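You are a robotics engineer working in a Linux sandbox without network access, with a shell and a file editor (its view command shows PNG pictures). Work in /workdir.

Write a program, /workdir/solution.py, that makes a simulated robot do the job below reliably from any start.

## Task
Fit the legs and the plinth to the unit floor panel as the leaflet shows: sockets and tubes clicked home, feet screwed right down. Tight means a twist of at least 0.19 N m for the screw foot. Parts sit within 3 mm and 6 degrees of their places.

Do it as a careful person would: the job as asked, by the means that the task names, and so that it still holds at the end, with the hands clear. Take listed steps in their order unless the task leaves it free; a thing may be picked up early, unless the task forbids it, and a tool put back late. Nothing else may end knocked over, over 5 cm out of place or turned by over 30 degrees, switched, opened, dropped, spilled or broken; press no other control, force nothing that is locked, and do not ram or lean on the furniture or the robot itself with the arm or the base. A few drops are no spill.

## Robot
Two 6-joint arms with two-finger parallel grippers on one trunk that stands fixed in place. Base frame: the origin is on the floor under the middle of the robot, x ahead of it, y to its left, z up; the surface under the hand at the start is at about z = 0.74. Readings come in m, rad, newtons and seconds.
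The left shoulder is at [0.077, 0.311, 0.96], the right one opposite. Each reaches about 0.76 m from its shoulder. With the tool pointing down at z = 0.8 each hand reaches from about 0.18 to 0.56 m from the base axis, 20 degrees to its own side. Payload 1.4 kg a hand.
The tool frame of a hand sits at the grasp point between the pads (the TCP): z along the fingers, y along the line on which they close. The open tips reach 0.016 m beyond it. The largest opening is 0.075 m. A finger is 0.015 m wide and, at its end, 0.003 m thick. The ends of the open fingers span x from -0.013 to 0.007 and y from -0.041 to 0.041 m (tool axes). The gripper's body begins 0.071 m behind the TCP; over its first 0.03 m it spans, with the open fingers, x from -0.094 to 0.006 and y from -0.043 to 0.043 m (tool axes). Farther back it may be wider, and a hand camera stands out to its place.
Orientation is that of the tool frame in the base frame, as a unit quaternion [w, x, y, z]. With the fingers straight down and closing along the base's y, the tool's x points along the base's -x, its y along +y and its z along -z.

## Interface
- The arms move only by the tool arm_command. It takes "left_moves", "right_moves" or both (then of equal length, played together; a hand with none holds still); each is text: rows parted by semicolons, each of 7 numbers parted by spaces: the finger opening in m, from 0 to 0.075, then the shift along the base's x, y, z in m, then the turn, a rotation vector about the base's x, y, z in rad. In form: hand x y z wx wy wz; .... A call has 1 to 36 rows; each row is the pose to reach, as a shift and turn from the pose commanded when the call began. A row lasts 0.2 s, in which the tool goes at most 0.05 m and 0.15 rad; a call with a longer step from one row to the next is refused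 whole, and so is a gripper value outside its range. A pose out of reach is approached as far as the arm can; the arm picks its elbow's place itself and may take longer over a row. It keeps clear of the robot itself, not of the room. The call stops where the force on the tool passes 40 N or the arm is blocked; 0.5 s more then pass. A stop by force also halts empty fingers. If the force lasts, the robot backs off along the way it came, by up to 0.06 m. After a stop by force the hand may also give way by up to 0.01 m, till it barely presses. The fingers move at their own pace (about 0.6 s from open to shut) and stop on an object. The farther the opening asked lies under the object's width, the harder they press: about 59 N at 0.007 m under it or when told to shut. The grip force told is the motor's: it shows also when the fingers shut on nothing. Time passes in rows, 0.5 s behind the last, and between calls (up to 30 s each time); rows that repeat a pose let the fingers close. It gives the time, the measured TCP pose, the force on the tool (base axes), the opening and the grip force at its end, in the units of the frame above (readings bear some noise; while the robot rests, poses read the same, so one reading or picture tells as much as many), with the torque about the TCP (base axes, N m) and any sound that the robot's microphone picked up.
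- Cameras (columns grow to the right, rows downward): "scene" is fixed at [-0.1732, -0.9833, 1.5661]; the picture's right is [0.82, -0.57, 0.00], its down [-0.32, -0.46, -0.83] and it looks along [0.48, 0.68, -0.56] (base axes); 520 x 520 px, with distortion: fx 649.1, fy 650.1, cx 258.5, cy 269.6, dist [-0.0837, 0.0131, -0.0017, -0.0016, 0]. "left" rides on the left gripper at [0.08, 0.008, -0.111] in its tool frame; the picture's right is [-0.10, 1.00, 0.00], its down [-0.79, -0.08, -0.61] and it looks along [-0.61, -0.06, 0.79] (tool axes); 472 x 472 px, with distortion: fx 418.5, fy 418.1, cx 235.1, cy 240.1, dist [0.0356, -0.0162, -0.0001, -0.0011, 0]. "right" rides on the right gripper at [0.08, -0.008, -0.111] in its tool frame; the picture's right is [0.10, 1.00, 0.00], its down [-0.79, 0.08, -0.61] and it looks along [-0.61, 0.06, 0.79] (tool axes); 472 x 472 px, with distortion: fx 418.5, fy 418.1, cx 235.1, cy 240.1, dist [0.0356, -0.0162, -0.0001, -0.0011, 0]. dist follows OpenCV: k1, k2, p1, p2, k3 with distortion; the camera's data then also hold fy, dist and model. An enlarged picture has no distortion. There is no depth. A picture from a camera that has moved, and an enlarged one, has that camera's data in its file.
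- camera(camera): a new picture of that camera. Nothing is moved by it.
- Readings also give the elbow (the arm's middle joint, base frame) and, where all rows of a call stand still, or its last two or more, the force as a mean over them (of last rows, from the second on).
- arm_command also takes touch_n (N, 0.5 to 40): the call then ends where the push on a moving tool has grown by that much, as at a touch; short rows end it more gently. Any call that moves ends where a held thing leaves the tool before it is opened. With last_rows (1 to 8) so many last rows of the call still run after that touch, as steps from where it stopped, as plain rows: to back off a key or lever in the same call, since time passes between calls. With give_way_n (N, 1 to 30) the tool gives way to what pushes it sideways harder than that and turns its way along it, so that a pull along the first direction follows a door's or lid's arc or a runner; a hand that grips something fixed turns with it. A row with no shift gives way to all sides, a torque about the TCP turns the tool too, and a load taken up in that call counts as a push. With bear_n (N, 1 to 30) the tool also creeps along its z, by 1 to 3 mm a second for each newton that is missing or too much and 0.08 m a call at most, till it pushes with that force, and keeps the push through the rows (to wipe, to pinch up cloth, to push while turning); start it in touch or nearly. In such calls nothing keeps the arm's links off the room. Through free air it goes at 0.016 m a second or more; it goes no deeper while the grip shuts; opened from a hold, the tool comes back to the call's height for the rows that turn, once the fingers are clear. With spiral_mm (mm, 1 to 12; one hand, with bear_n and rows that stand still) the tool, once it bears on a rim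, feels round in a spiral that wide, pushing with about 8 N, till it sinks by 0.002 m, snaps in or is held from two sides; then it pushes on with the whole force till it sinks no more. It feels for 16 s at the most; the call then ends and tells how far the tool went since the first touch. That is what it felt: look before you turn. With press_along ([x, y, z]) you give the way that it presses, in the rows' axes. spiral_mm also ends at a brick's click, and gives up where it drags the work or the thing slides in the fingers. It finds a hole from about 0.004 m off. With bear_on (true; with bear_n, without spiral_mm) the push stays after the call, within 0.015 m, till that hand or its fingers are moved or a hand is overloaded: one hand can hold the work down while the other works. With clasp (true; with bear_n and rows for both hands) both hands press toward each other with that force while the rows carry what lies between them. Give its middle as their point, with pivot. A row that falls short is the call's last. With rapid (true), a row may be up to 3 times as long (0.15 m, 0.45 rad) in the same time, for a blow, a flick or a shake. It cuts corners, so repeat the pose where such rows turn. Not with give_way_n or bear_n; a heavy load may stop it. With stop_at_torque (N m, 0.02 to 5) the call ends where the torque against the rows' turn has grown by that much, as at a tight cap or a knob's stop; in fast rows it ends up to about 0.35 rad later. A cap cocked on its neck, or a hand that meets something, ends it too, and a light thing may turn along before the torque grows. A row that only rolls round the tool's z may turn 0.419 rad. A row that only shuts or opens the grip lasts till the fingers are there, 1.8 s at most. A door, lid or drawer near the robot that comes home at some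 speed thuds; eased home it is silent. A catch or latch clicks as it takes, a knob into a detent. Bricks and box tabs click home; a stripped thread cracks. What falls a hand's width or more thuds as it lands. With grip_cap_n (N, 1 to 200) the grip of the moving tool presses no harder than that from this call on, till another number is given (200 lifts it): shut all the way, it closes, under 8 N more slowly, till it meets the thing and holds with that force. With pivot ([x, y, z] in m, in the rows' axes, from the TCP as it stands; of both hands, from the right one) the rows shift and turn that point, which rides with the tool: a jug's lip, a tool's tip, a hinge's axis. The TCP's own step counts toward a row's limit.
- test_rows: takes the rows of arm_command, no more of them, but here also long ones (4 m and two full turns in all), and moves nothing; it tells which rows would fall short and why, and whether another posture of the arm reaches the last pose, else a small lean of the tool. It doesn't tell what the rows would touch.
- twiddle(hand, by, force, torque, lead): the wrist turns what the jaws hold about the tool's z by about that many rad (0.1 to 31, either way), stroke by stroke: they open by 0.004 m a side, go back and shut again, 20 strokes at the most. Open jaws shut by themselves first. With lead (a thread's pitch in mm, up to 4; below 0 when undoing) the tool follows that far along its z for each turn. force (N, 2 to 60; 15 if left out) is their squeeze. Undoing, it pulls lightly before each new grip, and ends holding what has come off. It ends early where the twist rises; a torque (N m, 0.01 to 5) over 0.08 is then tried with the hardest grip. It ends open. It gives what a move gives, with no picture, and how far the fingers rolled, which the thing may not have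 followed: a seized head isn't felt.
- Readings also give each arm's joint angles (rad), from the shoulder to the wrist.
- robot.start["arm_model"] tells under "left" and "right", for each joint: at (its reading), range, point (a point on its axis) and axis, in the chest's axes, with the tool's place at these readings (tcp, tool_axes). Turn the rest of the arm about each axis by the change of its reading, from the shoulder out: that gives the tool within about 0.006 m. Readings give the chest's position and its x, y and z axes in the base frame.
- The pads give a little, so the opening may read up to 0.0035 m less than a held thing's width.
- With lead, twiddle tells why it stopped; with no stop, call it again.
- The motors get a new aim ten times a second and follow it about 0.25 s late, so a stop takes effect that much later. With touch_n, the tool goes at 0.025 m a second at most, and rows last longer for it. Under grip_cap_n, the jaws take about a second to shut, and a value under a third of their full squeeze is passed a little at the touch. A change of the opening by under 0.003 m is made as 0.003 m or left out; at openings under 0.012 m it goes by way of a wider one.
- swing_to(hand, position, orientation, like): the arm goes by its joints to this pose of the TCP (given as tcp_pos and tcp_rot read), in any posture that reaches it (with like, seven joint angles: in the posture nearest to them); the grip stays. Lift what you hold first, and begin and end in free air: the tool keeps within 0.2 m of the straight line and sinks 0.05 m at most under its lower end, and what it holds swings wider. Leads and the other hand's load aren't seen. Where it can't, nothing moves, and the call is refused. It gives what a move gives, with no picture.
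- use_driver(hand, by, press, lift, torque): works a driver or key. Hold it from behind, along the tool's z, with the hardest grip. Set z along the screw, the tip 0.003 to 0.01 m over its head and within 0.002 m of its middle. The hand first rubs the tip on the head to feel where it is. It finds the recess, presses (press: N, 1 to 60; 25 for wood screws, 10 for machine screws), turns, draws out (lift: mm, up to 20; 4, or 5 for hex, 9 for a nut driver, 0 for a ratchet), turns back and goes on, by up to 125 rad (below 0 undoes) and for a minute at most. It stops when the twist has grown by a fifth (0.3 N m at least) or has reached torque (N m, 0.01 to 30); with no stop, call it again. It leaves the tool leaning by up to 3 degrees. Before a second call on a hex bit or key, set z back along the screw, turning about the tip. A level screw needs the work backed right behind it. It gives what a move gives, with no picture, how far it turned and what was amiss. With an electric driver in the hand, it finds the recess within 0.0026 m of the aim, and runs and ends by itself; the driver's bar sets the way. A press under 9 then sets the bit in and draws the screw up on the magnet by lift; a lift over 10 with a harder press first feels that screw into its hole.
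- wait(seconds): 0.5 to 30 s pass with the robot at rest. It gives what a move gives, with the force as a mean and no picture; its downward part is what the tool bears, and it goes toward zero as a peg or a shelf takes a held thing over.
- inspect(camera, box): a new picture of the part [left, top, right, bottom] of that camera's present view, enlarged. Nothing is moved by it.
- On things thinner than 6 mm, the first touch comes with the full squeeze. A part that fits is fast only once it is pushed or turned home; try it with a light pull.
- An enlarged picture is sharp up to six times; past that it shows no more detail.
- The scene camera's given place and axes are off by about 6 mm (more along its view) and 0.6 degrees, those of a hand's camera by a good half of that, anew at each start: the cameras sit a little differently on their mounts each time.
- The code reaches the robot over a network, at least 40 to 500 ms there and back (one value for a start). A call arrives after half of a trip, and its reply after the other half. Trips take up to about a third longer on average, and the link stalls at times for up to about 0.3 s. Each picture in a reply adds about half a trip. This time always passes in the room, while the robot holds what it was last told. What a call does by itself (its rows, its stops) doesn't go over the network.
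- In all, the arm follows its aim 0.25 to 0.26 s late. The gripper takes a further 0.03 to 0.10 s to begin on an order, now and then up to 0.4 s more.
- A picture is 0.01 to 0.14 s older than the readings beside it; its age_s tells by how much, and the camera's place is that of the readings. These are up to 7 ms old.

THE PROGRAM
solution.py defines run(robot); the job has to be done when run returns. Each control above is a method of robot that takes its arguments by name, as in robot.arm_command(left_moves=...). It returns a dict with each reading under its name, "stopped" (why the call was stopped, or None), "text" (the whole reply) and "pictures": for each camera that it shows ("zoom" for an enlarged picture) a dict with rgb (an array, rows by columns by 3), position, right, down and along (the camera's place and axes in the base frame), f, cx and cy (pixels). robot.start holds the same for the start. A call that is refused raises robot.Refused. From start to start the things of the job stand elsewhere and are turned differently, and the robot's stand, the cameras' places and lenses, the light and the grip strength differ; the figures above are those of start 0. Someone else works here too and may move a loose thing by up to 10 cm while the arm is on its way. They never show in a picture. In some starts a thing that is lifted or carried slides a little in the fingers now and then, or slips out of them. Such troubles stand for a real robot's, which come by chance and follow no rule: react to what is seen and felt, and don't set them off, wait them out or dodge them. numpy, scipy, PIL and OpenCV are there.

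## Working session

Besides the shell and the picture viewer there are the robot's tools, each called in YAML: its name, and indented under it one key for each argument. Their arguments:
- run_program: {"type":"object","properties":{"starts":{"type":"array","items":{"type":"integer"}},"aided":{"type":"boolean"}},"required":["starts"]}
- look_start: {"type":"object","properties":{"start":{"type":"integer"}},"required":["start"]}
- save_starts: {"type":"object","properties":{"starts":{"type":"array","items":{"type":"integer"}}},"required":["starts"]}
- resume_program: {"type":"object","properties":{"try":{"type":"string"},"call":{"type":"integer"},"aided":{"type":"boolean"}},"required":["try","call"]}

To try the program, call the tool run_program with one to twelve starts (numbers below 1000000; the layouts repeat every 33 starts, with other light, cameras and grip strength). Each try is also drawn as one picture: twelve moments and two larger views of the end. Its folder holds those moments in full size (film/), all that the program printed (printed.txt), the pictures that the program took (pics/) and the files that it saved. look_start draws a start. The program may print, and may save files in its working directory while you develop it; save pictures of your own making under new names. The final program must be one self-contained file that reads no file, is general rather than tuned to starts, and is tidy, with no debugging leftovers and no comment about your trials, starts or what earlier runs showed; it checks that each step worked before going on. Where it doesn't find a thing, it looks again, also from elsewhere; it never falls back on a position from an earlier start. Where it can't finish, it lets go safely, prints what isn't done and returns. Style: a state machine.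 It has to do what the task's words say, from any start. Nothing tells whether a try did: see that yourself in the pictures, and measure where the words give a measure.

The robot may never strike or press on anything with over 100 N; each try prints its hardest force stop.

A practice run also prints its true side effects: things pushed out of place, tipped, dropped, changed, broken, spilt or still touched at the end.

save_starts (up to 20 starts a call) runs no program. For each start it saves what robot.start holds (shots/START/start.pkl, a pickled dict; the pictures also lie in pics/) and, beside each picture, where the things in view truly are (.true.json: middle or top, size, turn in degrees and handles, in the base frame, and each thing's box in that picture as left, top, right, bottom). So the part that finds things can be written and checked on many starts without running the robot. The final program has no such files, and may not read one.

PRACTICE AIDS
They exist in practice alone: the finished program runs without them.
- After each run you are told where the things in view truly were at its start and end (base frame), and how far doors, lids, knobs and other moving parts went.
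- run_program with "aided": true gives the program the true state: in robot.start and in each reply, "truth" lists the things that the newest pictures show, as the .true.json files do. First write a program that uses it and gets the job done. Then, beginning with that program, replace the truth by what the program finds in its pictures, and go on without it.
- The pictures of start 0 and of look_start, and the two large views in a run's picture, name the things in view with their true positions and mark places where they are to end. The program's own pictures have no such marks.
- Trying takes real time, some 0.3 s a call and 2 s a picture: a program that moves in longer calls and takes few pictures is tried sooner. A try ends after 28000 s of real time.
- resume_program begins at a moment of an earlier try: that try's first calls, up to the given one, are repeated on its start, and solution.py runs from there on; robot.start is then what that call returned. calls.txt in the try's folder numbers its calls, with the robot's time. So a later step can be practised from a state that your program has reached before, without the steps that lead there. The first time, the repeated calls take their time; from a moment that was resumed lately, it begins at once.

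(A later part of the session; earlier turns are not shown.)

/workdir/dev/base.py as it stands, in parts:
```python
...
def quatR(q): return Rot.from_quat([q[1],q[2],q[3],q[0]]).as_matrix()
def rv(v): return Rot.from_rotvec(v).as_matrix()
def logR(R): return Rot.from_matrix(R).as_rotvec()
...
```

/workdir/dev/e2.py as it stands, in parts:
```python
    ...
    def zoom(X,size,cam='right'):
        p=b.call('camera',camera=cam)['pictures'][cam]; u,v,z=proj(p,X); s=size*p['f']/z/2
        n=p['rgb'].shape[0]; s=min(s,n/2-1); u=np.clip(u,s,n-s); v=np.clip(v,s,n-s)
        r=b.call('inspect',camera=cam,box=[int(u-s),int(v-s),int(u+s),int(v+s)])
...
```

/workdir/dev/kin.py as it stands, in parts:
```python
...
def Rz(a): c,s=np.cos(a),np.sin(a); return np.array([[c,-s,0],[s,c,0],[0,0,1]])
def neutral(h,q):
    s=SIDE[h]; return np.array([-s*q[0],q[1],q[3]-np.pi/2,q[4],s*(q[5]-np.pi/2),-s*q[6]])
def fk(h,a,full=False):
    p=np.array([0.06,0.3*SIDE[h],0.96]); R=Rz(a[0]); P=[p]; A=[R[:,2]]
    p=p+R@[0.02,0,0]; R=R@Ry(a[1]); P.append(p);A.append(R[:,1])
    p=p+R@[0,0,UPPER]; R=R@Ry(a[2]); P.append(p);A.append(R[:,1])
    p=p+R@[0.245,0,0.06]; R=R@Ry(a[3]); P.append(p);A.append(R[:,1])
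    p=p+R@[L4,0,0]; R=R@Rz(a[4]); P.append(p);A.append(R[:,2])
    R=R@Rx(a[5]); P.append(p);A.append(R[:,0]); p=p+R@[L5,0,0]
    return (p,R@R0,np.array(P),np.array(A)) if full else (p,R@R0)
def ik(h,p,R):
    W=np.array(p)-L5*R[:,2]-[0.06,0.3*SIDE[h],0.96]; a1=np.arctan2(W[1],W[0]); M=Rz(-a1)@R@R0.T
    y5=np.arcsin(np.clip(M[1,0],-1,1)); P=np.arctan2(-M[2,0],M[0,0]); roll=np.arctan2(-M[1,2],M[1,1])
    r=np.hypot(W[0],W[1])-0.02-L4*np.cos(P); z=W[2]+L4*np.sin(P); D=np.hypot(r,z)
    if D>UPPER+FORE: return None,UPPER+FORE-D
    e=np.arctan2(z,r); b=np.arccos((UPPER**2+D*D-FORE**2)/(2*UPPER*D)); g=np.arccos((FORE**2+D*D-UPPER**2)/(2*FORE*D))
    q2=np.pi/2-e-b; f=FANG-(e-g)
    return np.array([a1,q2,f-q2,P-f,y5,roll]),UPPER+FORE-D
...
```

run_program:
  starts: [0,6,17]
  aided: true

```text
start 0: the program ran to its end; ended at 196 s after 146 calls; force stops 0; side effects: none; picture: runs/006_start0/film.png
truly, at the start (base frame, m): unit floor panel middle [0.501, -0.015, 0.749], turned -88.0 degrees; plinth clip middle [0.542, 0.445, 0.748], turned -51.0 degrees; plinth clip middle [0.399, -0.47, 0.748], turned 49.0 degrees; short navy plinth middle [0.702, -0.009, 0.805], turned -85.0 degrees; leg socket middle [0.483, 0.308, 0.768], turned -93.0 degrees; leg tube middle [0.37, 0.21, 0.756], turned 180.0 degrees; screw foot middle [0.657, 0.243, 0.76], turned 87.0 degrees; leg socket middle [0.472, -0.235, 0.768], turned -90.0 degrees; leg tube middle [0.346, -0.135, 0.756], turned -103.0 degrees; screw foot middle [0.539, -0.442, 0.76], turned -22.0 degrees; leg socket middle [0.479, 0.22, 0.768], turned -93.0 degrees; leg tube middle [0.369, 0.306, 0.756], turned -60.0 degrees; screw foot middle [0.35, 0.388, 0.76], turned -84.0 degrees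; leg socket middle [0.472, -0.323, 0.768], turned -90.0 degrees; leg tube middle [0.352, -0.299, 0.756], turned -131.0 degrees; screw foot middle [0.651, -0.26, 0.76], turned -146.0 degrees
truly, at the end (base frame, m): unit floor panel middle [0.501, -0.015, 0.749], turned -88.0 degrees; plinth clip middle [0.542, 0.445, 0.748], turned -51.0 degrees; plinth clip middle [0.399, -0.47, 0.748], turned 49.0 degrees; short navy plinth middle [0.702, -0.009, 0.805], turned -85.0 degrees; leg socket middle [0.483, 0.308, 0.768], turned -93.0 degrees; leg tube middle [0.37, 0.21, 0.756], turned 180.0 degrees; screw foot middle [0.657, 0.243, 0.76], turned 87.0 degrees; leg socket middle [0.472, -0.235, 0.768], turned -90.0 degrees; leg tube middle [0.346, -0.135, 0.756], turned -103.0 degrees; screw foot middle [0.539, -0.442, 0.76], turned -22.0 degrees; leg socket middle [0.479, 0.22, 0.768], turned -93.0 degrees; leg tube middle [0.369, 0.306, 0.756], turned -60.0 degrees; screw foot middle [0.35, 0.388, 0.76], turned -84.0 degrees; leg socket middle [0.472, -0.323, 0.768], turned -90.0 degrees; leg tube middle [0.352, -0.299, 0.756], turned -131.0 degrees; screw foot middle [0.651, -0.26, 0.76], turned -146.0 degrees
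1 go left [0.28 0.45 1.  ] err [-1.2  4.3  0.7] [ 0.7053  0.4727 -0.1685] F [2.0, 4.1, 2.9] None [] 0.92
74 go right [ 0.28 -0.45  1.  ] err [ 4.2  2.5 -7.8] [-1.0763 -0.9077 -2.1654] F [-3.0, 2.9, -2.9] None [] 2.05

start 6: the program ran to its end; ended at 173 s after 146 calls; force stops 0; side effects: none; picture: runs/006_start6/film.png
truly, at the start (base frame, m): unit floor panel middle [0.456, 0.017, 0.749], turned -90.0 degrees; plinth clip middle [0.281, 0.194, 0.748], turned 163.0 degrees; plinth clip middle [0.33, -0.443, 0.748], turned 165.0 degrees; short navy plinth middle [0.663, 0.012, 0.805], turned -97.0 degrees; leg socket middle [0.424, 0.307, 0.768], turned -89.0 degrees; leg tube middle [0.331, 0.233, 0.756], turned 89.0 degrees; screw foot middle [0.295, 0.408, 0.76], turned 85.0 degrees; leg socket middle [0.422, -0.199, 0.768], turned -88.0 degrees; leg tube middle [0.306, -0.144, 0.79], turned -96.0 degrees; screw foot middle [0.651, -0.219, 0.76], turned -12.0 degrees; leg socket middle [0.425, 0.219, 0.768], turned -89.0 degrees; leg tube middle [0.404, 0.424, 0.756], turned 153.0 degrees; screw foot middle [0.663, 0.298, 0.76], turned -39.0 degrees; leg socket middle [0.425, -0.287, 0.768], turned -88.0 degrees; leg tube middle [0.318, -0.274, 0.756], turned 115.0 degrees; screw foot middle [0.468, -0.372, 0.76], turned 5.0 degrees
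truly, at the end (base frame, m): unit floor panel middle [0.456, 0.017, 0.749], turned -90.0 degrees; plinth clip middle [0.281, 0.194, 0.748], turned 163.0 degrees; plinth clip middle [0.33, -0.443, 0.748], turned 165.0 degrees; short navy plinth middle [0.663, 0.012, 0.805], turned -97.0 degrees; leg socket middle [0.424, 0.307, 0.768], turned -89.0 degrees; leg tube middle [0.331, 0.233, 0.756], turned 89.0 degrees; screw foot middle [0.295, 0.408, 0.76], turned 85.0 degrees; leg socket middle [0.422, -0.199, 0.768], turned -88.0 degrees; leg tube middle [0.306, -0.144, 0.79], turned -96.0 degrees; screw foot middle [0.651, -0.219, 0.76], turned -12.0 degrees; leg socket middle [0.425, 0.219, 0.768], turned -89.0 degrees; leg tube middle [0.404, 0.424, 0.756], turned 153.0 degrees; screw foot middle [0.663, 0.298, 0.76], turned -39.0 degrees; leg socket middle [0.425, -0.287, 0.768], turned -88.0 degrees; leg tube middle [0.318, -0.274, 0.756], turned 115.0 degrees; screw foot middle [0.468, -0.372, 0.76], turned 5.0 degrees
1 go left [0.28 0.45 1.  ] err [-3.5  0.4 -6.5] [0.3468 1.1674 1.2957] F [-2.4, -0.7, -3.1] None [] 1.37
74 go right [ 0.28 -0.45  1.  ] err [ 0.6  4.8 -4.5] [-1.7911  0.13   -1.8823] F [-3.0, 2.8, -3.5] None [] 1.85

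start 17: the program ran to its end; ended at 234 s after 146 calls; force stops 0; side effects: none; picture: runs/006_start17/film.png
truly, at the start (base frame, m): unit floor panel middle [0.454, -0.067, 0.749], turned -88.0 degrees; plinth clip middle [0.401, -0.504, 0.748], turned 57.0 degrees; short navy plinth middle [0.619, -0.135, 0.805], turned -90.0 degrees; leg socket middle [0.438, 0.371, 0.758], turned -68.0 degrees; leg tube middle [0.325, 0.161, 0.756], turned -7.0 degrees; screw foot middle [0.617, 0.145, 0.76], turned 122.0 degrees; leg socket middle [0.398, -0.296, 0.768], turned -93.0 degrees; leg tube middle [0.292, -0.154, 0.756], turned -63.0 degrees; screw foot middle [0.573, -0.371, 0.76], turned -76.0 degrees; leg socket middle [0.431, 0.171, 0.768], turned -90.0 degrees; leg tube middle [0.279, 0.23, 0.756], turned 164.0 degrees; screw foot middle [0.558, 0.382, 0.76], turned -67.0 degrees; leg socket middle [0.393, -0.383, 0.768], turned -93.0 degrees; leg tube middle [0.306, -0.326, 0.756], turned -103.0 degrees; screw foot middle [0.54, -0.492, 0.76], turned -32.0 degrees; leg parts holder middle [0.44, -0.342, 0.751], turned -93.0 degrees
truly, at the end (base frame, m): unit floor panel middle [0.454, -0.067, 0.749], turned -88.0 degrees; plinth clip middle [0.401, -0.504, 0.748], turned 57.0 degrees; short navy plinth middle [0.619, -0.135, 0.805], turned -90.0 degrees; leg socket middle [0.438, 0.371, 0.758], turned -68.0 degrees; leg tube middle [0.325, 0.161, 0.756], turned -7.0 degrees; screw foot middle [0.617, 0.145, 0.76], turned 122.0 degrees; leg socket middle [0.398, -0.296, 0.768], turned -93.0 degrees; leg tube middle [0.292, -0.154, 0.756], turned -63.0 degrees; screw foot middle [0.573, -0.371, 0.76], turned -76.0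 degrees; leg socket middle [0.431, 0.171, 0.768], turned -90.0 degrees; leg tube middle [0.279, 0.23, 0.756], turned 164.0 degrees; screw foot middle [0.558, 0.382, 0.76], turned -67.0 degrees; leg socket middle [0.393, -0.383, 0.768], turned -93.0 degrees; leg tube middle [0.306, -0.326, 0.756], turned -103.0 degrees; screw foot middle [0.54, -0.492, 0.76], turned -32.0 degrees; leg parts holder middle [0.475, 0.215, 0.751], turned -90.0 degrees
1 go left [0.28 0.45 1.  ] err [-5.   3.8 -0.8] [0.8237 0.3585 1.1078] F [-2.4, -2.5, -3.1] None [] 1.92
74 go right [ 0.28 -0.45  1.  ] err [-4.8 -1.1 -5.7] [-1.4291 -0.6794 -2.0815] F [-3.7, 4.1, -3.2] None [] 2.35
```

```bash
cd /workdir; ls runs; ls -l --time-style=full-iso runs/*/log.pkl runs/*/solution.py | tail -12
```

```text
002_start1
003_start0
004_start0
005_start0
006_start0
006_start17
006_start6
-rw-r--r-- 1 agent agent    515 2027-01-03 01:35:48.529872524 +0000 runs/003_start0/solution.py
-rw-r--r-- 1 agent agent  43465 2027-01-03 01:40:01.766658363 +0000 runs/004_start0/log.pkl
-rw-r--r-- 1 agent agent   2835 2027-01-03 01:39:34.540106109 +0000 runs/004_start0/solution.py
-rw-r--r-- 1 agent agent  98109 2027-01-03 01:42:07.825578527 +0000 runs/005_start0/log.pkl
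-rw-r--r-- 1 agent agent   3754 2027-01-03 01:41:12.078333234 +0000 runs/005_start0/solution.py
-rw-r--r-- 1 agent agent 568284 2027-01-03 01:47:26.370025880 +0000 runs/006_start0/log.pkl
-rw-r--r-- 1 agent agent   4588 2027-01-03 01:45:03.065248978 +0000 runs/006_start0/solution.py
-rw-r--r-- 1 agent agent 572651 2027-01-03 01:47:48.734026824 +0000 runs/006_start17/log.pkl
-rw-r--r-- 1 agent agent   4588 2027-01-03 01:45:02.930945272 +0000 runs/006_start17/solution.py
-rw-r--r-- 1 agent agent 569943 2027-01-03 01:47:16.166025450 +0000 runs/006_start6/log.pkl
-rw-r--r-- 1 agent agent   4588 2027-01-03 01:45:02.793802404 +0000 runs/006_start6/solution.py
```

```bash
cd /workdir/dev; sed -i 's/p=p+R@\[L5,0,0\]/p=p+R@[L5,0,-0.044]/; s/W=np.array(p)-L5\*R\[:,2\]-/W=np.array(p)-L5*R[:,2]-0.044*R[:,0]-/' kin.py
cat > cal0.py <<'EOF'
import pickle,glob,json,cv2,sys
from base import *; from kin import *
from scipy.optimize import least_squares
from scipy.ndimage import map_coordinates, gaussian_filter
def load(run):
    log=pickle.load(open(run+'/log.pkl','rb')); files=sorted(glob.glob(run+'/pics/*zoom.png')); out=[];k=0
    for i,(n,kw,r) in enumerate(log):
        if n=='inspect':
            p=dict(r['pictures']['zoom']); p['rgb']=cv2.imread(files[k])[:,:,::-1]; p['file']=files[k]; k+=1
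            p['hand']=kw['camera']; p['read']=log[i-1][2]; p['prev']=log[i-3][2] if i>3 else None; out.append(p)
    return log,out
def camRT(p): return Rot.from_matrix(np.c_[p['right'],p['down'],p['along']]).as_matrix(),np.array(p['position'])
def proj(p,R,t,X):
    c=(X-t)@R; return np.c_[p['cx']+p['f']*c[:,0]/c[:,2],p['cy']+p['f']*c[:,1]/c[:,2]]
if __name__=='__main__':
    log,P=load('../runs/006_start6'); pan=[t for t in log[0][2]['truth'] if 'panel' in t['name']][0]
    ims=[]
    for p in P[0:72:6]:
        R,t=camRT(p); Rp=Rz(np.radians(pan['yaw'])); c=np.array(pan['centre'])
        X=np.array([[sx*.15,sy*.115,.009] for sx,sy in((1,1),(1,-1),(-1,-1),(-1,1))])@Rp.T+c
        im=p['rgb'][:,:,::-1].copy(); cv2.polylines(im,[proj(p,R,t,X).astype(np.int32)],True,(0,255,0),1); ims.append(im)
        print(p['f'],p['cx'],p['cy'],p['age_s'])
    cv2.imwrite('/tmp/a.png',cv2.resize(np.vstack([np.hstack(ims[i:i+4]) for i in(0,4,8)]),None,fx=.75,fy=.75,interpolation=cv2.INTER_AREA))
EOF
python3 cal0.py
```

```text
422.1 234.5 239.9 0.033
422.1 234.5 239.9 0.044
422.1 234.5 239.9 0.043
422.1 234.5 239.9 0.046
422.1 234.5 239.9 0.033
422.1 234.5 239.9 0.046
422.1 234.5 239.9 0.035
422.1 234.5 239.9 0.035
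422.1 234.5 239.9 0.02
422.1 234.5 239.9 0.051
422.1 234.5 239.9 0.043
422.1 234.5 239.9 0.036
```

View /tmp/a.png

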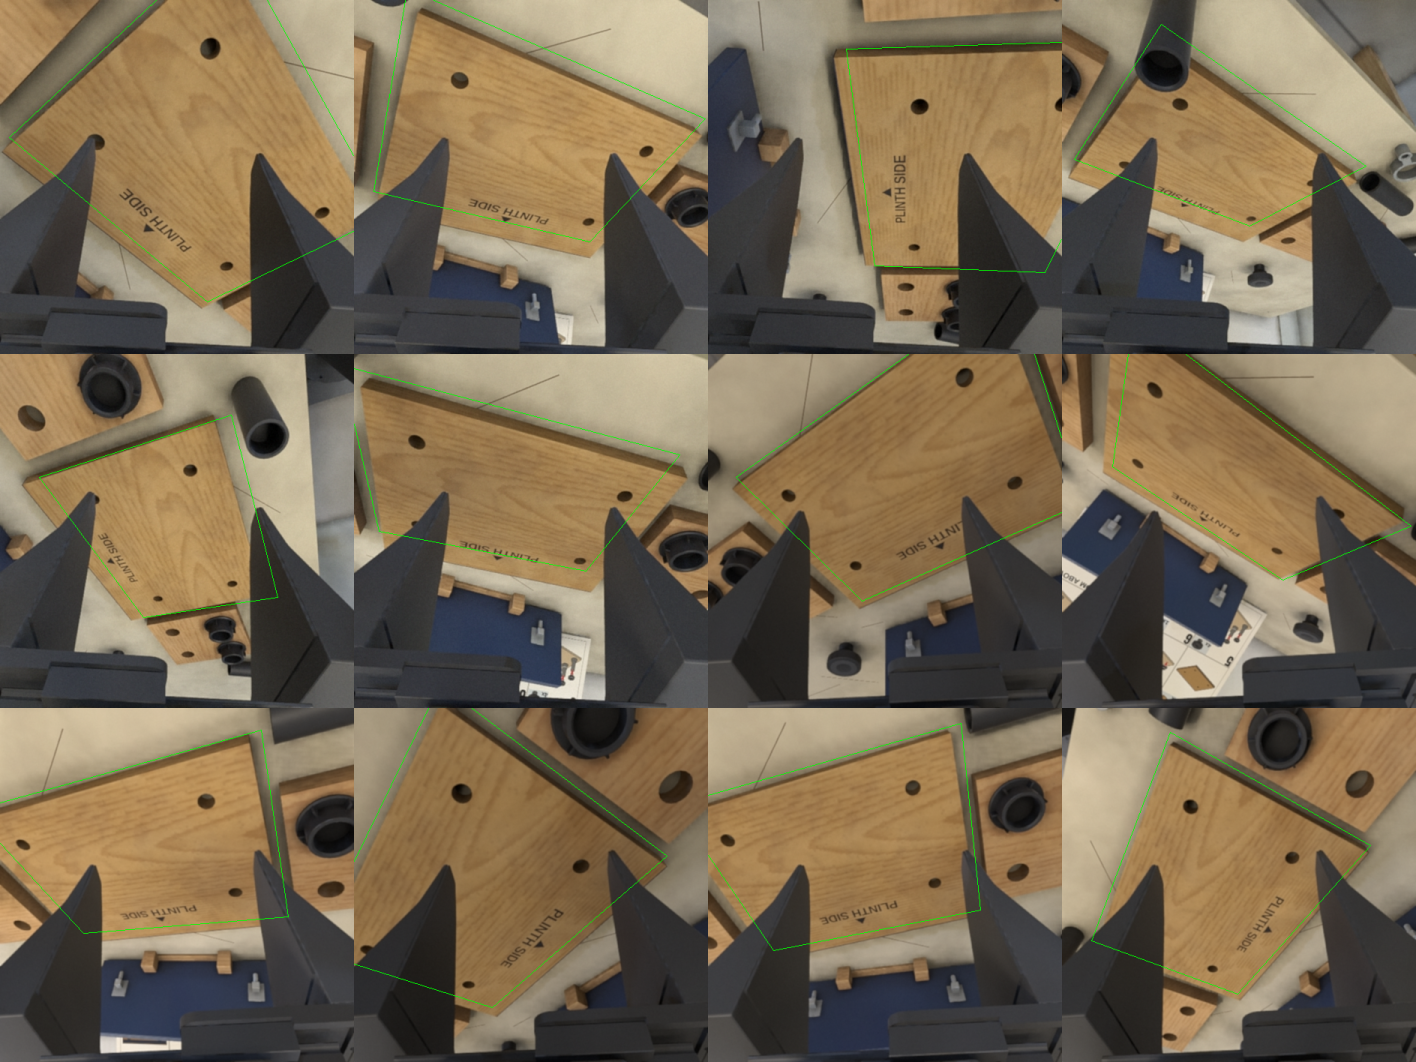

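```bash
cd /workdir/dev; cat > cal1.py <<'EOF'
from cal0 import *
def chans(p):
    a=cv2.GaussianBlur(p['rgb'].astype(np.float32),(0,0),0.8)+4
    p['L']=a[:,:,0]*.5+a[:,:,1]*.5; p['S']=np.log(a[:,:,0]/a[:,:,2]); p['C']=(a[:,:,0]-a[:,:,2])
def model(g,cam):
    X=[];N=[];K=[]
    for ax,sg in((0,1),(0,-1),(1,1),(1,-1)):
        half=[.15,.115]; n=np.zeros(3); n[ax]=sg; t=np.zeros(3); t[1-ax]=1
        s=np.linspace(-1,1,40)[:,None]*(half[1-ax]-.006)
        top=n*half[ax]+s*t+[0,0,.009]; vis=cam[ax]*sg-half[ax]
        if (ax,sg)==(1,1): 
            X+=list(top);N+=[n]*40;K+=[3]*40
        elif vis>0.04: X+=list(top);N+=[n-[0,0,1]]*40;K+=[1]*40
        elif vis<0: X+=list(top);N+=[n]*40;K+=[0]*40
        X[-40:]=X[-40:]
    return X,N,K
def edges(g,cam):
    X=[];T=[];O=[];K=[]
    for ax,sg in((0,1),(0,-1),(1,1),(1,-1)):
        half=[.15,.115]; n=np.zeros(3); n[ax]=sg; t=np.zeros(3); t[1-ax]=1
        s=np.linspace(-1,1,40)[:,None]*(half[1-ax]-.006); top=n*half[ax]+s*t+[0,0,.009]; vis=cam[ax]*sg-half[ax]
        k=1 if (vis>0.03 or (ax,sg)==(1,1)) else 0 if vis<0 else None
        if k is not None: X+=list(top);T+=[t]*40;O+=[n]*40;K+=[k+10*(2*ax+(sg>0))]*40
    for i,(hx,hy) in enumerate([(-g[0],g[1]),(g[0],g[1]),(-g[0],g[2]),(g[0],g[2])]):
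        for a in np.arange(20)*np.pi/10:
            e=np.array([np.cos(a),np.sin(a),0]); X.append(np.array([hx,hy,.009])+g[3]*e);T.append([-e[1],e[0],0]);O.append(-e);K.append(2+10*i)
    return np.array(X),np.array(T),np.array(O),np.array(K)
def search(p,R,t,X,T,O,K,W):
    u=proj(p,R,t,X); d=proj(p,R,t,X+1e-4*T)-u; n=np.c_[-d[:,1],d[:,0]]; n/=np.linalg.norm(n,axis=1)[:,None]
    n*=np.sign(((proj(p,R,t,X+1e-4*O)-u)*n).sum(1))[:,None]
    s=np.arange(-W-3,W+3.1,.5); U=u[:,None]+s[None,:,None]*n[:,None]
    sm=lambda im:map_coordinates(im,[U[...,1],U[...,0]],order=1,cval=np.nan)
    L,S,C=sm(p['L']),sm(p['S']),sm(p['C']); k=K%10
    if W>8:
        sc=(S[:,:-12]-S[:,12:])*(np.minimum(L[:,:-12],L[:,12:])>55); sc=np.where((k==2)[:,None],0,sc); thr=.15; off=s[6:-6]
    else:
        sc=np.where((k==0)[:,None],C[:,4:-8]-C[:,8:-4],L[:,4:-8]-L[:,8:-4]); sc=sc*(S[:,:-12]>.6)*((L[:,12:]>55)|(k!=0)[:,None]); thr=8; off=s[6:-6]
    sc=np.nan_to_num(sc); i=np.argmax(sc*np.exp(-.5*(off/W)**2),1); r=np.arange(len(i)); i=np.clip(i,1,len(off)-2)
    a,b,c=sc[r,i-1],sc[r,i],sc[r,i+1]; den=a-2*b+c; o=off[i]+.5*np.clip(np.where(den<0,.5*(a-c)/np.minimum(den,-1e-9),0),-1,1)
    okk=(b>thr)&(np.abs(o)<W-.6); return okk,u+o[:,None]*n,n
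def fit(p,Rp,c,g):
    chans(p); R0_,t0=camRT(p); R0_=Rp.T@R0_; t0=Rp.T@(t0-c); x=np.zeros(6)
    pose=lambda x:(rv(x[:3])@R0_,t0+x[3:])
    for W in(40,25,12,8,8,5,3,3):
        R,t=pose(x); X,T,O,K=edges(g,t); k,u,n=search(p,R,t,X,T,O,K,W)
        f=lambda x:np.r_[((proj(p,*pose(x),X[k])-u[k])*n[k]).sum(1),x[:3]/.05*W/2,x[3:]/.015*W/2]
        o=least_squares(f,x,loss='cauchy',f_scale=W/6); x=o.x
    p['obs']=(K[k],np.where(k)[0],u[k],n[k],t); r=f(x)[:-6]; p['fit']=pose(x); p['rms']=np.median(np.abs(r)); p['n']=(np.abs(r)<1).sum()
    p['nh']=sum(((K[k]==2+10*i)&(np.abs(r)<1)).sum()>8 for i in range(4)); p['J']=o.jac[:-6]
    return x
if __name__=='__main__':
  g=np.array([.11,-.075,.05,.007])
  for st in (6,0,17):
    log,P=load(f'../runs/006_start{st}'); pan=[t for t in log[0][2]['truth'] if 'panel' in t['name']][0]
    Rp=Rz(np.radians(pan['yaw'])); c=np.array(pan['centre'])
    for it in range(3 if st==6 else 1):
        for p in P: fit(p,Rp,c,g)
        G=[p for p in P if p['nh']>=2 and p['n']>70]
        def f(z):
            out=[]
            for i,p in enumerate(G[:24]):
                K,idx,u,n,t=p['obs']; X=edges(z[:4],t)[0][idx]; R,t=p['fit']; x=z[4+6*i:10+6*i]
                out.append(((proj(p,rv(x[:3])@R,t+x[3:],X)-u)*n).sum(1))
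            return np.concatenate(out)
        if st==6:
            z=least_squares(f,np.r_[g,np.zeros(6*len(G[:24]))],loss='cauchy',f_scale=.5,max_nfev=6).x; g=z[:4]; print(g*1e3,len(G))
    print([(p['nh'],int(p['n']),round(float(p['rms']),2)) for p in P][:30])
    ims=[]
    for p in P[0:72:6]:
        R,t=p['fit']; im=p['rgb'][:,:,::-1].copy()
        for u in proj(p,R,t,edges(g,t)[0]): cv2.circle(im,tuple(np.round(u).astype(int)),1,(0,255,0),-1)
        ims.append(im)
    if st==6: cv2.imwrite('/tmp/a.png',cv2.resize(np.vstack([np.hstack(ims[i:i+4]) for i in(0,4,8)]),None,fx=.75,fy=.75,interpolation=cv2.INTER_AREA))
    pickle.dump((Rp,c,[{k:v for k,v in p.items() if k not in('rgb','L','S','C')} for p in P]),open(f'cal_{st}.pkl','wb'))
EOF
time python3 cal1.py
```

```text
[107.1046 -74.7211  48.4323   7.4682] 15
[105.4769 -74.8518  47.8065   7.4085] 38
[105.0155 -74.8555  47.7443   7.5588] 70
[(np.int64(4), 145, 0.21), (np.int64(3), 120, 0.23), (np.int64(3), 175, 0.23), (np.int64(3), 148, 0.23), (np.int64(3), 123, 0.19), (np.int64(4), 166, 0.27), (np.int64(3), 174, 0.22), (np.int64(4), 200, 0.22), (np.int64(4), 186, 0.17), (np.int64(4), 196, 0.18), (np.int64(3), 190, 0.16), (np.int64(4), 181, 0.22), (np.int64(2), 128, 0.25), (np.int64(1), 62, 0.13), (np.int64(3), 184, 0.13), (np.int64(3), 178, 0.16), (np.int64(4), 174, 0.25), (np.int64(3), 131, 0.29), (np.int64(3), 148, 0.2), (np.int64(3), 93, 0.24), (np.int64(3), 187, 0.18), (np.int64(4), 171, 0.23), (np.int64(4), 166, 0.25), (np.int64(4), 168, 0.17), (np.int64(3), 165, 0.23), (np.int64(3), 174, 0.21), (np.int64(4), 173, 0.21), (np.int64(4), 169, 0.22), (np.int64(3), 175, 0.26), (np.int64(4), 150, 0.2)]
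[(np.int64(2), 127, 0.11), (np.int64(3), 128, 0.17), (np.int64(1), 116, 0.29), (np.int64(3), 175, 0.21), (np.int64(3), 109, 0.19), (np.int64(4), 157, 0.15), (np.int64(3), 168, 0.12), (np.int64(4), 197, 0.15), (np.int64(4), 197, 0.21), (np.int64(3), 136, 0.13), (np.int64(4), 212, 0.16), (np.int64(3), 143, 0.13), (np.int64(3), 109, 0.17), (np.int64(4), 179, 0.14), (np.int64(4), 180, 0.13), (np.int64(4), 157, 0.24), (np.int64(3), 151, 0.17), (np.int64(2), 134, 0.14), (np.int64(3), 130, 0.16), (np.int64(4), 205, 0.19), (np.int64(3), 182, 0.12), (np.int64(3), 173, 0.15), (np.int64(3), 196, 0.24), (np.int64(3), 162, 0.13), (np.int64(4), 187, 0.12), (np.int64(4), 171, 0.2), (np.int64(4), 173, 0.22), (np.int64(3), 144, 0.17), (np.int64(0), 91, 0.3), (np.int64(3), 182, 0.21)]
[(np.int64(4), 136, 0.18), (np.int64(4), 198, 0.19), (np.int64(3), 168, 0.16), (np.int64(3), 185, 0.2), (np.int64(3), 163, 0.16), (np.int64(2), 123, 0.18), (np.int64(4), 160, 0.16), (np.int64(3), 183, 0.14), (np.int64(4), 192, 0.23), (np.int64(4), 191, 0.19), (np.int64(4), 175, 0.13), (np.int64(2), 111, 0.1), (np.int64(4), 202, 0.14), (np.int64(4), 184, 0.22), (np.int64(3), 159, 0.23), (np.int64(3), 102, 0.12), (np.int64(4), 201, 0.15), (np.int64(4), 186, 0.14), (np.int64(4), 160, 0.19), (np.int64(3), 118, 0.18), (np.int64(3), 181, 0.13), (np.int64(4), 154, 0.17), (np.int64(3), 188, 0.15), (np.int64(3), 138, 0.16), (np.int64(4), 155, 0.17), (np.int64(3), 175, 0.16), (np.int64(4), 178, 0.19), (np.int64(4), 185, 0.12), (np.int64(3), 162, 0.16), (np.int64(4), 165, 0.14)]
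real	0m49.513s
user	0m51.254s
sys	0m0.630s
```

```bash
cd /workdir/dev; cat > cal2.py <<'EOF'
from cal0 import *
def grav(h,a):
    p,R,P,A=fk(h,a,True)
    pts=[(2,(P[1]+P[2])/2,1.3),(3,(P[2]+P[3])/2,1.0),(4,(P[3]+P[4])/2,.45),(5,P[4],.35),(6,P[5]+R[:,2]*.06,.7)]
    return np.array([sum(A[j]@np.cross(c-P[j],[0,0,-9.81*m]) for k,c,m in pts if k>j) for j in range(6)])
def data(st,h):
    Rp,c,P=pickle.load(open(f'cal_{st}.pkl','rb')); D=[]
    prev=None
    for p in P:
        if p['hand']!=h: continue
        r=p['read']; a=neutral(h,r[h+'_joint angles']); pt,Rt=np.array(r[h+'_tcp_pos']),quatR(r[h+'_tcp_rot'])
        Rc,tc=camRT(p); a2=ik(h,pt,Rt)[0]
        d=dict(a=a,Rm=Rt.T@Rc,tm=Rt.T@(tc-pt),R=Rp@p['fit'][0],t=Rp@p['fit'][1]+c,g=grav(h,a),dir=np.sign(a-prev) if prev is not None else np.zeros(6),Rc=Rc,tc=tc,p=p)
        J=p['J']; H=J.T@J; B=np.kron(np.eye(2),Rp.T); C=np.linalg.inv(B.T@H@B+np.eye(6)*1e-3)*.5**2+np.diag([1e-3]*3+[3e-4]*3)**2; d['W']=np.linalg.cholesky(np.linalg.inv(C)).T
        prev=a
        if p['nh']>=3 and p['n']>100: D.append(d)
    return D
def feats(d,kinds):
    F=[]
    for k in kinds:
        F.append({'off':np.ones(6),'g':d['g'],'sg':np.tanh(d['g']/.02),'dir':d['dir'],'lin':d['a'],'sin':np.sin(d['a']),'cos':np.cos(d['a']),'s2':np.sin(2*d['a']),'c2':np.cos(2*d['a'])}[k])
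    return np.array(F)
def run(st,h,kinds,verbose=False):
    D=data(st,h); Rm=Rot.from_matrix([d['Rm'] for d in D]).mean().as_matrix(); tm=np.mean([d['tm'] for d in D],0)
    def err(z):
        E=[]
        for d in D:
            p,R=fk(h,d['a']+(feats(d,kinds)*z[12:].reshape(-1,6)).sum(0))
            Rc=R@rv(z[:3])@Rm; tc=p+R@(tm+z[3:6]); 
            Rb=rv(z[6:9]); Rc=Rb@Rc; tc=Rb@(tc-[.45,0,.75])+[.45,0,.75]+z[9:12]
            E.append(np.r_[logR(Rc@d['R'].T),tc-d['t']])
        return np.array(E)
    sig=np.r_[[.007]*3,[.003]*3,1e-4,1e-4,.005,5e-4,5e-4,1e-4,[.1]*(6*len(kinds))]
    f=lambda z:np.r_[np.concatenate([d['W']@e for d,e in zip(D,err(z))]),z/sig]
    o=least_squares(f,np.zeros(len(sig)),loss='soft_l1',max_nfev=12); z=o.x; E=err(z)
    print(st,h,kinds,len(D),'cost %.0f'%o.cost,'rot',np.degrees(E[:,:3].std(0)).round(2),'pos',(E[:,3:].std(0)*1e3).round(1))
    if verbose:
        print('  mount',np.degrees(z[:3]).round(2),(z[3:6]*1e3).round(1),'base',np.degrees(z[6:9]).round(2),(z[9:12]*1e3).round(1))
        for k,v in zip(kinds,z[12:].reshape(-1,6)): print('  ',k,np.degrees(v).round(2))
    return D,E
if __name__=='__main__':
  for st in(0,6,17):
    for h in('right','left'):
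        run(st,h,['off']); run(st,h,['off','g']); run(st,h,['off','g','dir']); run(st,h,['off','g','sg','dir','lin'],True)
EOF
time python3 cal2.py
```

```text
0 right ['off'] 32 cost 373 rot [0.26 0.35 0.2 ] pos [1.5 1.3 1.7]
0 right ['off', 'g'] 32 cost 372 rot [0.26 0.36 0.19] pos [1.6 1.2 1.5]
0 right ['off', 'g', 'dir'] 32 cost 346 rot [0.32 0.45 0.12] pos [1.8 1.4 1.7]
0 right ['off', 'g', 'sg', 'dir', 'lin'] 32 cost 385 rot [0.29 0.44 0.16] pos [1.7 1.3 1.7]
  mount [ 0.31 -0.02  0.71] [-4.8  2.   7. ] base [-0.11 -0.01 -0.62] [-3.1  3.8 -0.6]
   off [-0.45  0.02 -0.   -0.05 -0.89  0.73]
   g [ 0.   -0.    0.02  0.   -0.    0.  ]
   sg [ 0.    0.02 -0.    0.11  0.09 -0.  ]
   dir [-0.17 -0.08  0.01  0.02  0.   -0.12]
   lin [-0.28 -0.02 -0.03 -0.02  0.   -0.01]
0 left ['off'] 30 cost 352 rot [0.19 0.22 0.3 ] pos [1.3 1.  2. ]
0 left ['off', 'g'] 30 cost 297 rot [0.15 0.17 0.31] pos [1.3 0.9 1.8]
0 left ['off', 'g', 'dir'] 30 cost 295 rot [0.16 0.2  0.26] pos [1.2 1.  1.9]
0 left ['off', 'g', 'sg', 'dir', 'lin'] 30 cost 284 rot [0.16 0.21 0.25] pos [1.3 0.9 1.8]
  mount [-0.41 -0.13 -0.24] [ 0.8 -0.   0.4] base [ 0.   -0.15  0.31] [-9.  -1.  -1.6]
   off [ 0.06 -0.08 -0.03 -0.19  0.69 -0.24]
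   g [ 0.    0.01 -0.12  0.05 -0.    0.  ]
   sg [-0.   -0.08 -0.03  0.18  0.08 -0.  ]
   dir [-0.11 -0.06  0.01  0.01 -0.07  0.04]
   lin [ 0.01  0.06  0.   -0.3   0.   -0.04]
6 right ['off'] 32 cost 306 rot [0.2  0.16 0.21] pos [1.3 1.1 1.3]
6 right ['off', 'g'] 32 cost 509 rot [0.52 0.26 0.22] pos [1.8 1.5 1.1]
6 right ['off', 'g', 'dir'] 32 cost 550 rot [0.63 0.33 0.18] pos [1.9 1.5 1. ]
6 right ['off', 'g', 'sg', 'dir', 'lin'] 32 cost 556 rot [0.58 0.37 0.19] pos [1.6 1.4 1.1]
  mount [-0.49  0.15 -0.25] [ 1.9  0.5 -2.6] base [0.07 0.04 0.29] [ 5.4 -6.2  1.1]
   off [-0.09  0.03  0.05  0.22  1.4  -0.24]
   g [-0.    0.03  0.23  0.01  0.   -0.  ]
   sg [-0.    0.03  0.05  0.13 -0.09 -0.  ]
   dir [-0.15 -0.1   0.01  0.04 -0.01  0.01]
   lin [-0.03 -0.01 -0.07  0.34 -0.   -0.09]
6 left ['off'] 30 cost 292 rot [0.17 0.4  0.15] pos [1.9 1.2 1.3]
6 left ['off', 'g'] 30 cost 271 rot [0.15 0.3  0.16] pos [1.5 1.2 1. ]
6 left ['off', 'g', 'dir'] 30 cost 252 rot [0.15 0.33 0.15] pos [1.5 0.9 1.4]
6 left ['off', 'g', 'sg', 'dir', 'lin'] 30 cost 256 rot [0.18 0.38 0.13] pos [2.  1.2 1.4]
  mount [-0.09 -0.1   0.25] [ 3.   1.2 -1.5] base [ 0.05 -0.   -0.24] [ 3.  3. -0.]
   off [-0.09  0.02  0.03  0.12  0.32  0.26]
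   g [ 0.   -0.02  0.14  0.01 -0.   -0.  ]
   sg [ 0.    0.02  0.03  0.12 -0.01  0.  ]
   dir [-0.13 -0.05  0.05 -0.02 -0.05 -0.05]
   lin [ 0.06 -0.02 -0.02  0.15  0.01 -0.09]
17 right ['off'] 34 cost 270 rot [0.13 0.18 0.18] pos [1.  0.9 1.1]
17 right ['off', 'g'] 34 cost 336 rot [0.14 0.16 0.18] pos [1.1 1.1 1.1]
17 right ['off', 'g', 'dir'] 34 cost 274 rot [0.12 0.15 0.12] pos [1.1 0.8 1. ]
17 right ['off', 'g', 'sg', 'dir', 'lin'] 34 cost 201 rot [0.13 0.14 0.12] pos [0.9 0.7 1. ]
  mount [-0.05 -0.25 -0.1 ] [ 0.7 -0.9  4.1] base [-0.   -0.12  0.12] [-9.4 -2.4 -1.5]
   off [ 0.23 -0.15 -0.05 -0.34 -0.11 -0.11]
   g [ 0.    0.01 -0.22  0.01  0.01  0.  ]
   sg [ 0.   -0.15 -0.05  0.13  0.09 -0.  ]
   dir [-0.17  0.01 -0.02  0.   -0.09  0.01]
   lin [ 0.04  0.1   0.03 -0.46 -0.03 -0.01]
17 left ['off'] 32 cost 546 rot [0.34 0.26 0.18] pos [2.1 1.8 1.6]
17 left ['off', 'g'] 32 cost 2344 rot [0.66 0.43 0.2 ] pos [1.3 1.3 1.5]
17 left ['off', 'g', 'dir'] 32 cost 1838 rot [0.59 0.41 0.27] pos [1.5 1.1 1.2]
17 left ['off', 'g', 'sg', 'dir', 'lin'] 32 cost 1785 rot [0.56 0.43 0.32] pos [1.6 1.2 1.2]
  mount [-0.25 -0.12  0.47] [-3.7  3.7  2.9] base [ 0.1  -0.13 -0.42] [1.8 0.1 0. ]
   off [-0.37  0.02 -0.   -0.05  0.29  0.5 ]
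   g [-0.    0.04 -0.02  0.   -0.    0.  ]
   sg [-0.    0.02 -0.   -0.02 -0.05 -0.  ]
   dir [-0.03 -0.07  0.    0.02 -0.02 -0.1 ]
   lin [ 0.25 -0.01  0.03 -0.07  0.01 -0.11]
real	0m21.301s
user	0m25.023s
sys	0m0.158s
```

```bash
cd /workdir/dev; python3 - <<'EOF'
s=open('cal2.py').read()
s=s.replace("o=least_squares(f,np.zeros(len(sig)),loss='soft_l1',max_nfev=12); z=o.x;","o=least_squares(lambda y:f(y*sig),np.zeros(len(sig)),method='lm'); z=o.x*sig;")
s=s.replace("run(st,h,['off']); run(st,h,['off','g']); run(st,h,['off','g','dir']); run(st,h,['off','g','sg','dir','lin'],True)","run(st,h,['off']); run(st,h,['off','dir']); run(st,h,['off','g','dir'],True); run(st,h,['off','sg','dir']); run(st,h,['off','g','sg','dir','lin'])")
open('cal2.py','w').write(s)
EOF
time python3 cal2.py
```

```text
0 right ['off'] 32 cost 872 rot [0.22 0.27 0.2 ] pos [0.9 0.9 1.3]
0 right ['off', 'dir'] 32 cost 609 rot [0.21 0.26 0.11] pos [0.9 0.9 1.2]
0 right ['off', 'g', 'dir'] 32 cost 567 rot [0.21 0.26 0.11] pos [0.8 0.9 1.3]
  mount [-0.16 -0.   -0.02] [-5.1  1.1  8.1] base [-0.01 -0.01  0.1 ] [-0.3 -0.3 -0.1]
   off [ 0.3  -0.72  0.46  0.34 -1.72  3.22]
   g [ 0.    0.07 -0.1   1.12 -0.5   0.  ]
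   dir [-0.18 -0.16 -0.08  0.   -0.09 -0.03]
0 right ['off', 'sg', 'dir'] 32 cost 555 rot [0.2  0.26 0.11] pos [0.8 0.9 1.2]
0 right ['off', 'g', 'sg', 'dir', 'lin'] 32 cost 495 rot [0.19 0.23 0.11] pos [0.8 0.8 1.1]
0 left ['off'] 30 cost 1034 rot [0.16 0.2  0.3 ] pos [1.2 1.  1.9]
0 left ['off', 'dir'] 30 cost 802 rot [0.16 0.2  0.25] pos [1.  0.9 1.8]
0 left ['off', 'g', 'dir'] 30 cost 746 rot [0.15 0.15 0.25] pos [1.1 1.  1.7]
  mount [-0.22 -0.13 -0.02] [1.8 0.6 2.6] base [ 0.01 -0.01  0.92] [-2.8  1.7 -0.1]
   off [-0.71 -1.48  0.54 -0.93  0.97 -0.56]
   g [ 0.    0.06 -0.03  1.19  1.86  0.  ]
   dir [-0.13 -0.15 -0.08  0.02 -0.08  0.05]
0 left ['off', 'sg', 'dir'] 30 cost 756 rot [0.14 0.17 0.25] pos [1.  0.9 1.7]
0 left ['off', 'g', 'sg', 'dir', 'lin'] 30 cost 663 rot [0.14 0.14 0.25] pos [1.1 1.  1.6]
6 right ['off'] 32 cost 646 rot [0.19 0.19 0.2 ] pos [1.3 1.2 1.5]
6 right ['off', 'dir'] 32 cost 490 rot [0.2  0.18 0.16] pos [1.2 1.2 1.4]
6 right ['off', 'g', 'dir'] 32 cost 475 rot [0.21 0.19 0.16] pos [1.2 1.2 1.4]
  mount [ 0.23 -0.4  -0.05] [2.7 0.9 3.8] base [-0.01 -0.01  0.59] [ 1.2  0.7 -0. ]
   off [-1.55 -0.19 -0.97  2.17  2.55 -1.61]
   g [ 0.    0.02  0.2   0.49 -0.09  0.  ]
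   dir [-0.13 -0.06  0.03 -0.03 -0.04 -0.03]
6 right ['off', 'sg', 'dir'] 32 cost 468 rot [0.2  0.2  0.16] pos [1.2 1.2 1.4]
6 right ['off', 'g', 'sg', 'dir', 'lin'] 32 cost 449 rot [0.19 0.19 0.16] pos [1.2 1.2 1.4]
6 left ['off'] 30 cost 535 rot [0.16 0.3  0.16] pos [1.4 1.2 1.1]
6 left ['off', 'dir'] 30 cost 395 rot [0.15 0.28 0.16] pos [1.2 0.9 1.1]
6 left ['off', 'g', 'dir'] 30 cost 339 rot [0.15 0.24 0.16] pos [1.2 1.  1.2]
  mount [ 0.07 -0.39 -0.04] [5.5 1.4 1.2] base [ 0.01 -0.   -0.41] [ 1.2 -0.8 -0. ]
   off [ 0.21  0.07 -3.18  1.26  0.57  0.71]
   g [ 0.    0.02  0.57  0.55 -0.07  0.  ]
   dir [-0.17 -0.03  0.02 -0.03 -0.07 -0.12]
6 left ['off', 'sg', 'dir'] 30 cost 356 rot [0.15 0.25 0.16] pos [1.2 0.9 1.1]
6 left ['off', 'g', 'sg', 'dir', 'lin'] 30 cost 313 rot [0.15 0.23 0.14] pos [1.2 0.9 1.1]
17 right ['off'] 34 cost 582 rot [0.12 0.18 0.18] pos [0.9 0.8 1.2]
17 right ['off', 'dir'] 34 cost 402 rot [0.11 0.16 0.12] pos [0.8 0.6 1.1]
17 right ['off', 'g', 'dir'] 34 cost 335 rot [0.13 0.14 0.12] pos [0.7 0.8 1. ]
  mount [-0.05 -0.21  0.02] [ 1.4 -0.7  3.1] base [-0.   -0.01 -0.35] [-4.3 -3.1 -0. ]
   off [ 0.63 -1.66 -0.74 -1.81 -0.16 -0.33]
   g [0.   0.09 0.23 0.93 2.05 0.  ]
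   dir [-0.15 -0.06 -0.06 -0.   -0.08  0.01]
17 right ['off', 'sg', 'dir'] 34 cost 373 rot [0.11 0.14 0.12] pos [0.7 0.6 1.2]
17 right ['off', 'g', 'sg', 'dir', 'lin'] 34 cost 309 rot [0.13 0.14 0.13] pos [0.7 0.8 1.1]
17 left ['off'] 32 cost 598 rot [0.15 0.18 0.18] pos [0.9 0.7 1.4]
17 left ['off', 'dir'] 32 cost 495 rot [0.15 0.17 0.15] pos [0.9 0.6 1.3]
17 left ['off', 'g', 'dir'] 32 cost 434 rot [0.14 0.15 0.15] pos [0.9 0.7 1.2]
  mount [-0.35 -0.33  0.06] [-3.3 -1.2  6.1] base [ 0.01 -0.01  1.21] [ 0.2 -0.7 -0. ]
   off [-0.41 -0.68  3.37 -0.35  0.07  5.41]
   g [ 0.    0.05 -0.64  1.46  0.85  0.  ]
   dir [-0.09 -0.07 -0.03  0.04 -0.08  0.03]
17 left ['off', 'sg', 'dir'] 32 cost 473 rot [0.14 0.16 0.14] pos [0.9 0.6 1.3]
17 left ['off', 'g', 'sg', 'dir', 'lin'] 32 cost 416 rot [0.13 0.14 0.14] pos [0.9 0.7 1.2]
real	0m19.299s
user	0m19.337s
sys	0m0.068s
```

```bash
cd /workdir/dev; cat > fr1.py <<'EOF'
from cal2 import *
def jac(h,a):
    p,R,P,A=fk(h,a,True); return np.r_[np.cross(A,p-P).T,A.T]
def series(run,h):
    log=pickle.load(open(run+'/log.pkl','rb')); r=log[0][2]
    pc,Rc=np.array(r[h+'_tcp_pos']),quatR(r[h+'_tcp_rot']); prev=neutral(h,r[h+'_joint angles']); out=[]
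    for n,kw,r in log[1:]:
        if n=='arm_command' and h+'_moves' in kw:
            row=np.array(kw[h+'_moves'].split(';')[-1].split(),float); pc=pc+row[1:4]; Rc=rv(row[4:])@Rc
            a=neutral(h,r[h+'_joint angles']); ac=ik(h,pc,Rc)[0]
            if ac is None: print('unreach'); continue
            tau=jac(h,a).T@np.r_[r[h+'_force'],r[h+'_ft_torque']]
            out.append(np.r_[a-prev,ac-a,tau,grav(h,a)]); prev=a
    return np.array(out)
if __name__=='__main__':
  for st in (0,6,17):
    for h in('right','left'):
        S=series(f'../runs/006_start{st}',h); print(st,h)
        for j in range(6):
            mv,e,tau,g=S[:,j],np.degrees(S[:,6+j]),S[:,12+j],S[:,18+j]; k=np.abs(mv)>np.radians(5)
            A=np.c_[np.sign(mv),np.ones(len(mv))][k]; c=np.linalg.lstsq(A,e[k],rcond=None)[0]; res=e[k]-A@c
            B=np.c_[tau,np.ones(len(mv)),g]; c2=np.linalg.lstsq(B,e,rcond=None)[0]
            print('  j',j,'lag %.2f bias %.2f res %.2f (mad %.2f)'%(*c,res.std(),np.median(np.abs(res))),' | deg/Nm %.2f b %.2f g %.3f res %.2f'%(*c2,(e-B@c2).std()))
EOF
python3 fr1.py
```

```text
unreach
unreach
unreach
unreach
unreach
unreach
unreach
unreach
unreach
unreach
unreach
0 right
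  j 0 lag -0.98 bias 1.62 res 1.67 (mad 0.82)  | deg/Nm 2.28 b 1.83 g 0.000 res 1.70
  j 1 lag 3.14 bias 9.13 res 4.91 (mad 2.58)  | deg/Nm 1.02 b -3.31 g 1.454 res 4.79
  j 2 lag 5.81 bias -15.27 res 9.23 (mad 6.02)  | deg/Nm -1.20 b -253.04 g 46.918 res 9.02
  j 3 lag 2.53 bias 7.59 res 5.83 (mad 3.57)  | deg/Nm 0.49 b 11.92 g -21.815 res 5.16
  j 4 lag -0.72 bias 0.55 res 1.82 (mad 1.17)  | deg/Nm -6.41 b 0.16 g 7.301 res 1.60
  j 5 lag -0.06 bias -4.14 res 1.58 (mad 0.96)  | deg/Nm -0.31 b -3.96 g 0.000 res 1.60
unreach
unreach
0 left
  j 0 lag 0.51 bias 1.98 res 2.93 (mad 2.02)  | deg/Nm -1.12 b 2.02 g 0.000 res 2.80
  j 1 lag 1.65 bias 1.08 res 1.81 (mad 0.96)  | deg/Nm 0.83 b -5.94 g 0.744 res 2.23
  j 2 lag 1.17 bias -4.06 res 5.07 (mad 2.12)  | deg/Nm -0.24 b -116.47 g 22.095 res 4.92
  j 3 lag 1.69 bias 4.23 res 4.71 (mad 3.54)  | deg/Nm -0.43 b 7.18 g -12.878 res 4.62
  j 4 lag -0.20 bias 0.27 res 2.10 (mad 1.14)  | deg/Nm -4.61 b 0.31 g 0.502 res 1.72
  j 5 lag 2.83 bias 10.21 res 11.38 (mad 10.48)  | deg/Nm -0.41 b 9.33 g -0.000 res 11.46
unreach
6 right
  j 0 lag 0.21 bias 0.22 res 0.20 (mad 0.09)  | deg/Nm -0.36 b 0.22 g 0.000 res 0.29
  j 1 lag 1.27 bias 0.59 res 1.04 (mad 0.53)  | deg/Nm 1.22 b -1.72 g 0.226 res 0.99
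  j 2 lag 1.25 bias -1.46 res 1.27 (mad 0.70)  | deg/Nm -0.55 b -22.69 g 4.252 res 1.10
  j 3 lag 1.02 bias 0.94 res 0.73 (mad 0.32)  | deg/Nm 0.33 b 1.45 g -3.191 res 0.87
  j 4 lag 0.66 bias 0.14 res 0.48 (mad 0.29)  | deg/Nm -1.01 b -0.00 g -7.196 res 0.60
  j 5 lag 0.81 bias 0.23 res 0.28 (mad 0.22)  | deg/Nm -1.24 b 0.23 g -0.000 res 0.80
6 left
  j 0 lag 0.13 bias 0.02 res 0.27 (mad 0.15)  | deg/Nm -0.25 b -0.00 g 0.000 res 0.31
  j 1 lag 1.32 bias 0.18 res 0.57 (mad 0.39)  | deg/Nm 1.48 b -0.66 g 0.031 res 0.83
  j 2 lag 1.44 bias -0.93 res 1.54 (mad 0.65)  | deg/Nm -0.56 b -11.60 g 2.172 res 1.48
  j 3 lag 0.93 bias 0.57 res 1.32 (mad 0.72)  | deg/Nm 0.45 b 0.72 g -0.915 res 1.27
  j 4 lag 0.86 bias 0.10 res 0.54 (mad 0.20)  | deg/Nm -2.19 b -0.03 g -8.382 res 0.65
  j 5 lag 1.13 bias 0.34 res 0.67 (mad 0.34)  | deg/Nm -0.88 b 0.33 g 0.000 res 1.25
17 right
  j 0 lag 0.33 bias 0.08 res 0.22 (mad 0.17)  | deg/Nm -0.73 b 0.08 g 0.000 res 0.33
  j 1 lag 0.89 bias -0.05 res 0.57 (mad 0.37)  | deg/Nm 1.08 b -0.72 g 0.037 res 0.69
  j 2 lag 0.63 bias -0.02 res 0.75 (mad 0.37)  | deg/Nm -0.35 b -1.39 g 0.286 res 0.72
  j 3 lag 0.73 bias -0.00 res 0.39 (mad 0.26)  | deg/Nm 0.14 b 0.25 g -1.371 res 0.72
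  j 4 lag 0.80 bias -0.04 res 0.19 (mad 0.15)  | deg/Nm -0.39 b -0.31 g -11.151 res 0.53
  j 5 lag 1.01 bias 0.01 res 0.22 (mad 0.14)  | deg/Nm -2.39 b 0.01 g 0.000 res 0.87
17 left
  j 0 lag 0.09 bias -1.03 res 1.70 (mad 1.11)  | deg/Nm 1.67 b -0.97 g 0.000 res 1.60
  j 1 lag 1.13 bias 0.02 res 0.80 (mad 0.42)  | deg/Nm 1.33 b -1.84 g 0.163 res 1.46
  j 2 lag 0.94 bias -1.25 res 3.13 (mad 1.27)  | deg/Nm -0.42 b -42.94 g 8.266 res 2.88
  j 3 lag 0.62 bias 1.32 res 2.79 (mad 1.52)  | deg/Nm -0.04 b 2.75 g -5.827 res 2.52
  j 4 lag 0.42 bias 0.17 res 0.96 (mad 0.45)  | deg/Nm -2.29 b 0.19 g -7.893 res 1.12
  j 5 lag 0.66 bias -1.19 res 1.88 (mad 1.52)  | deg/Nm -2.52 b -0.98 g -0.000 res 1.88
```

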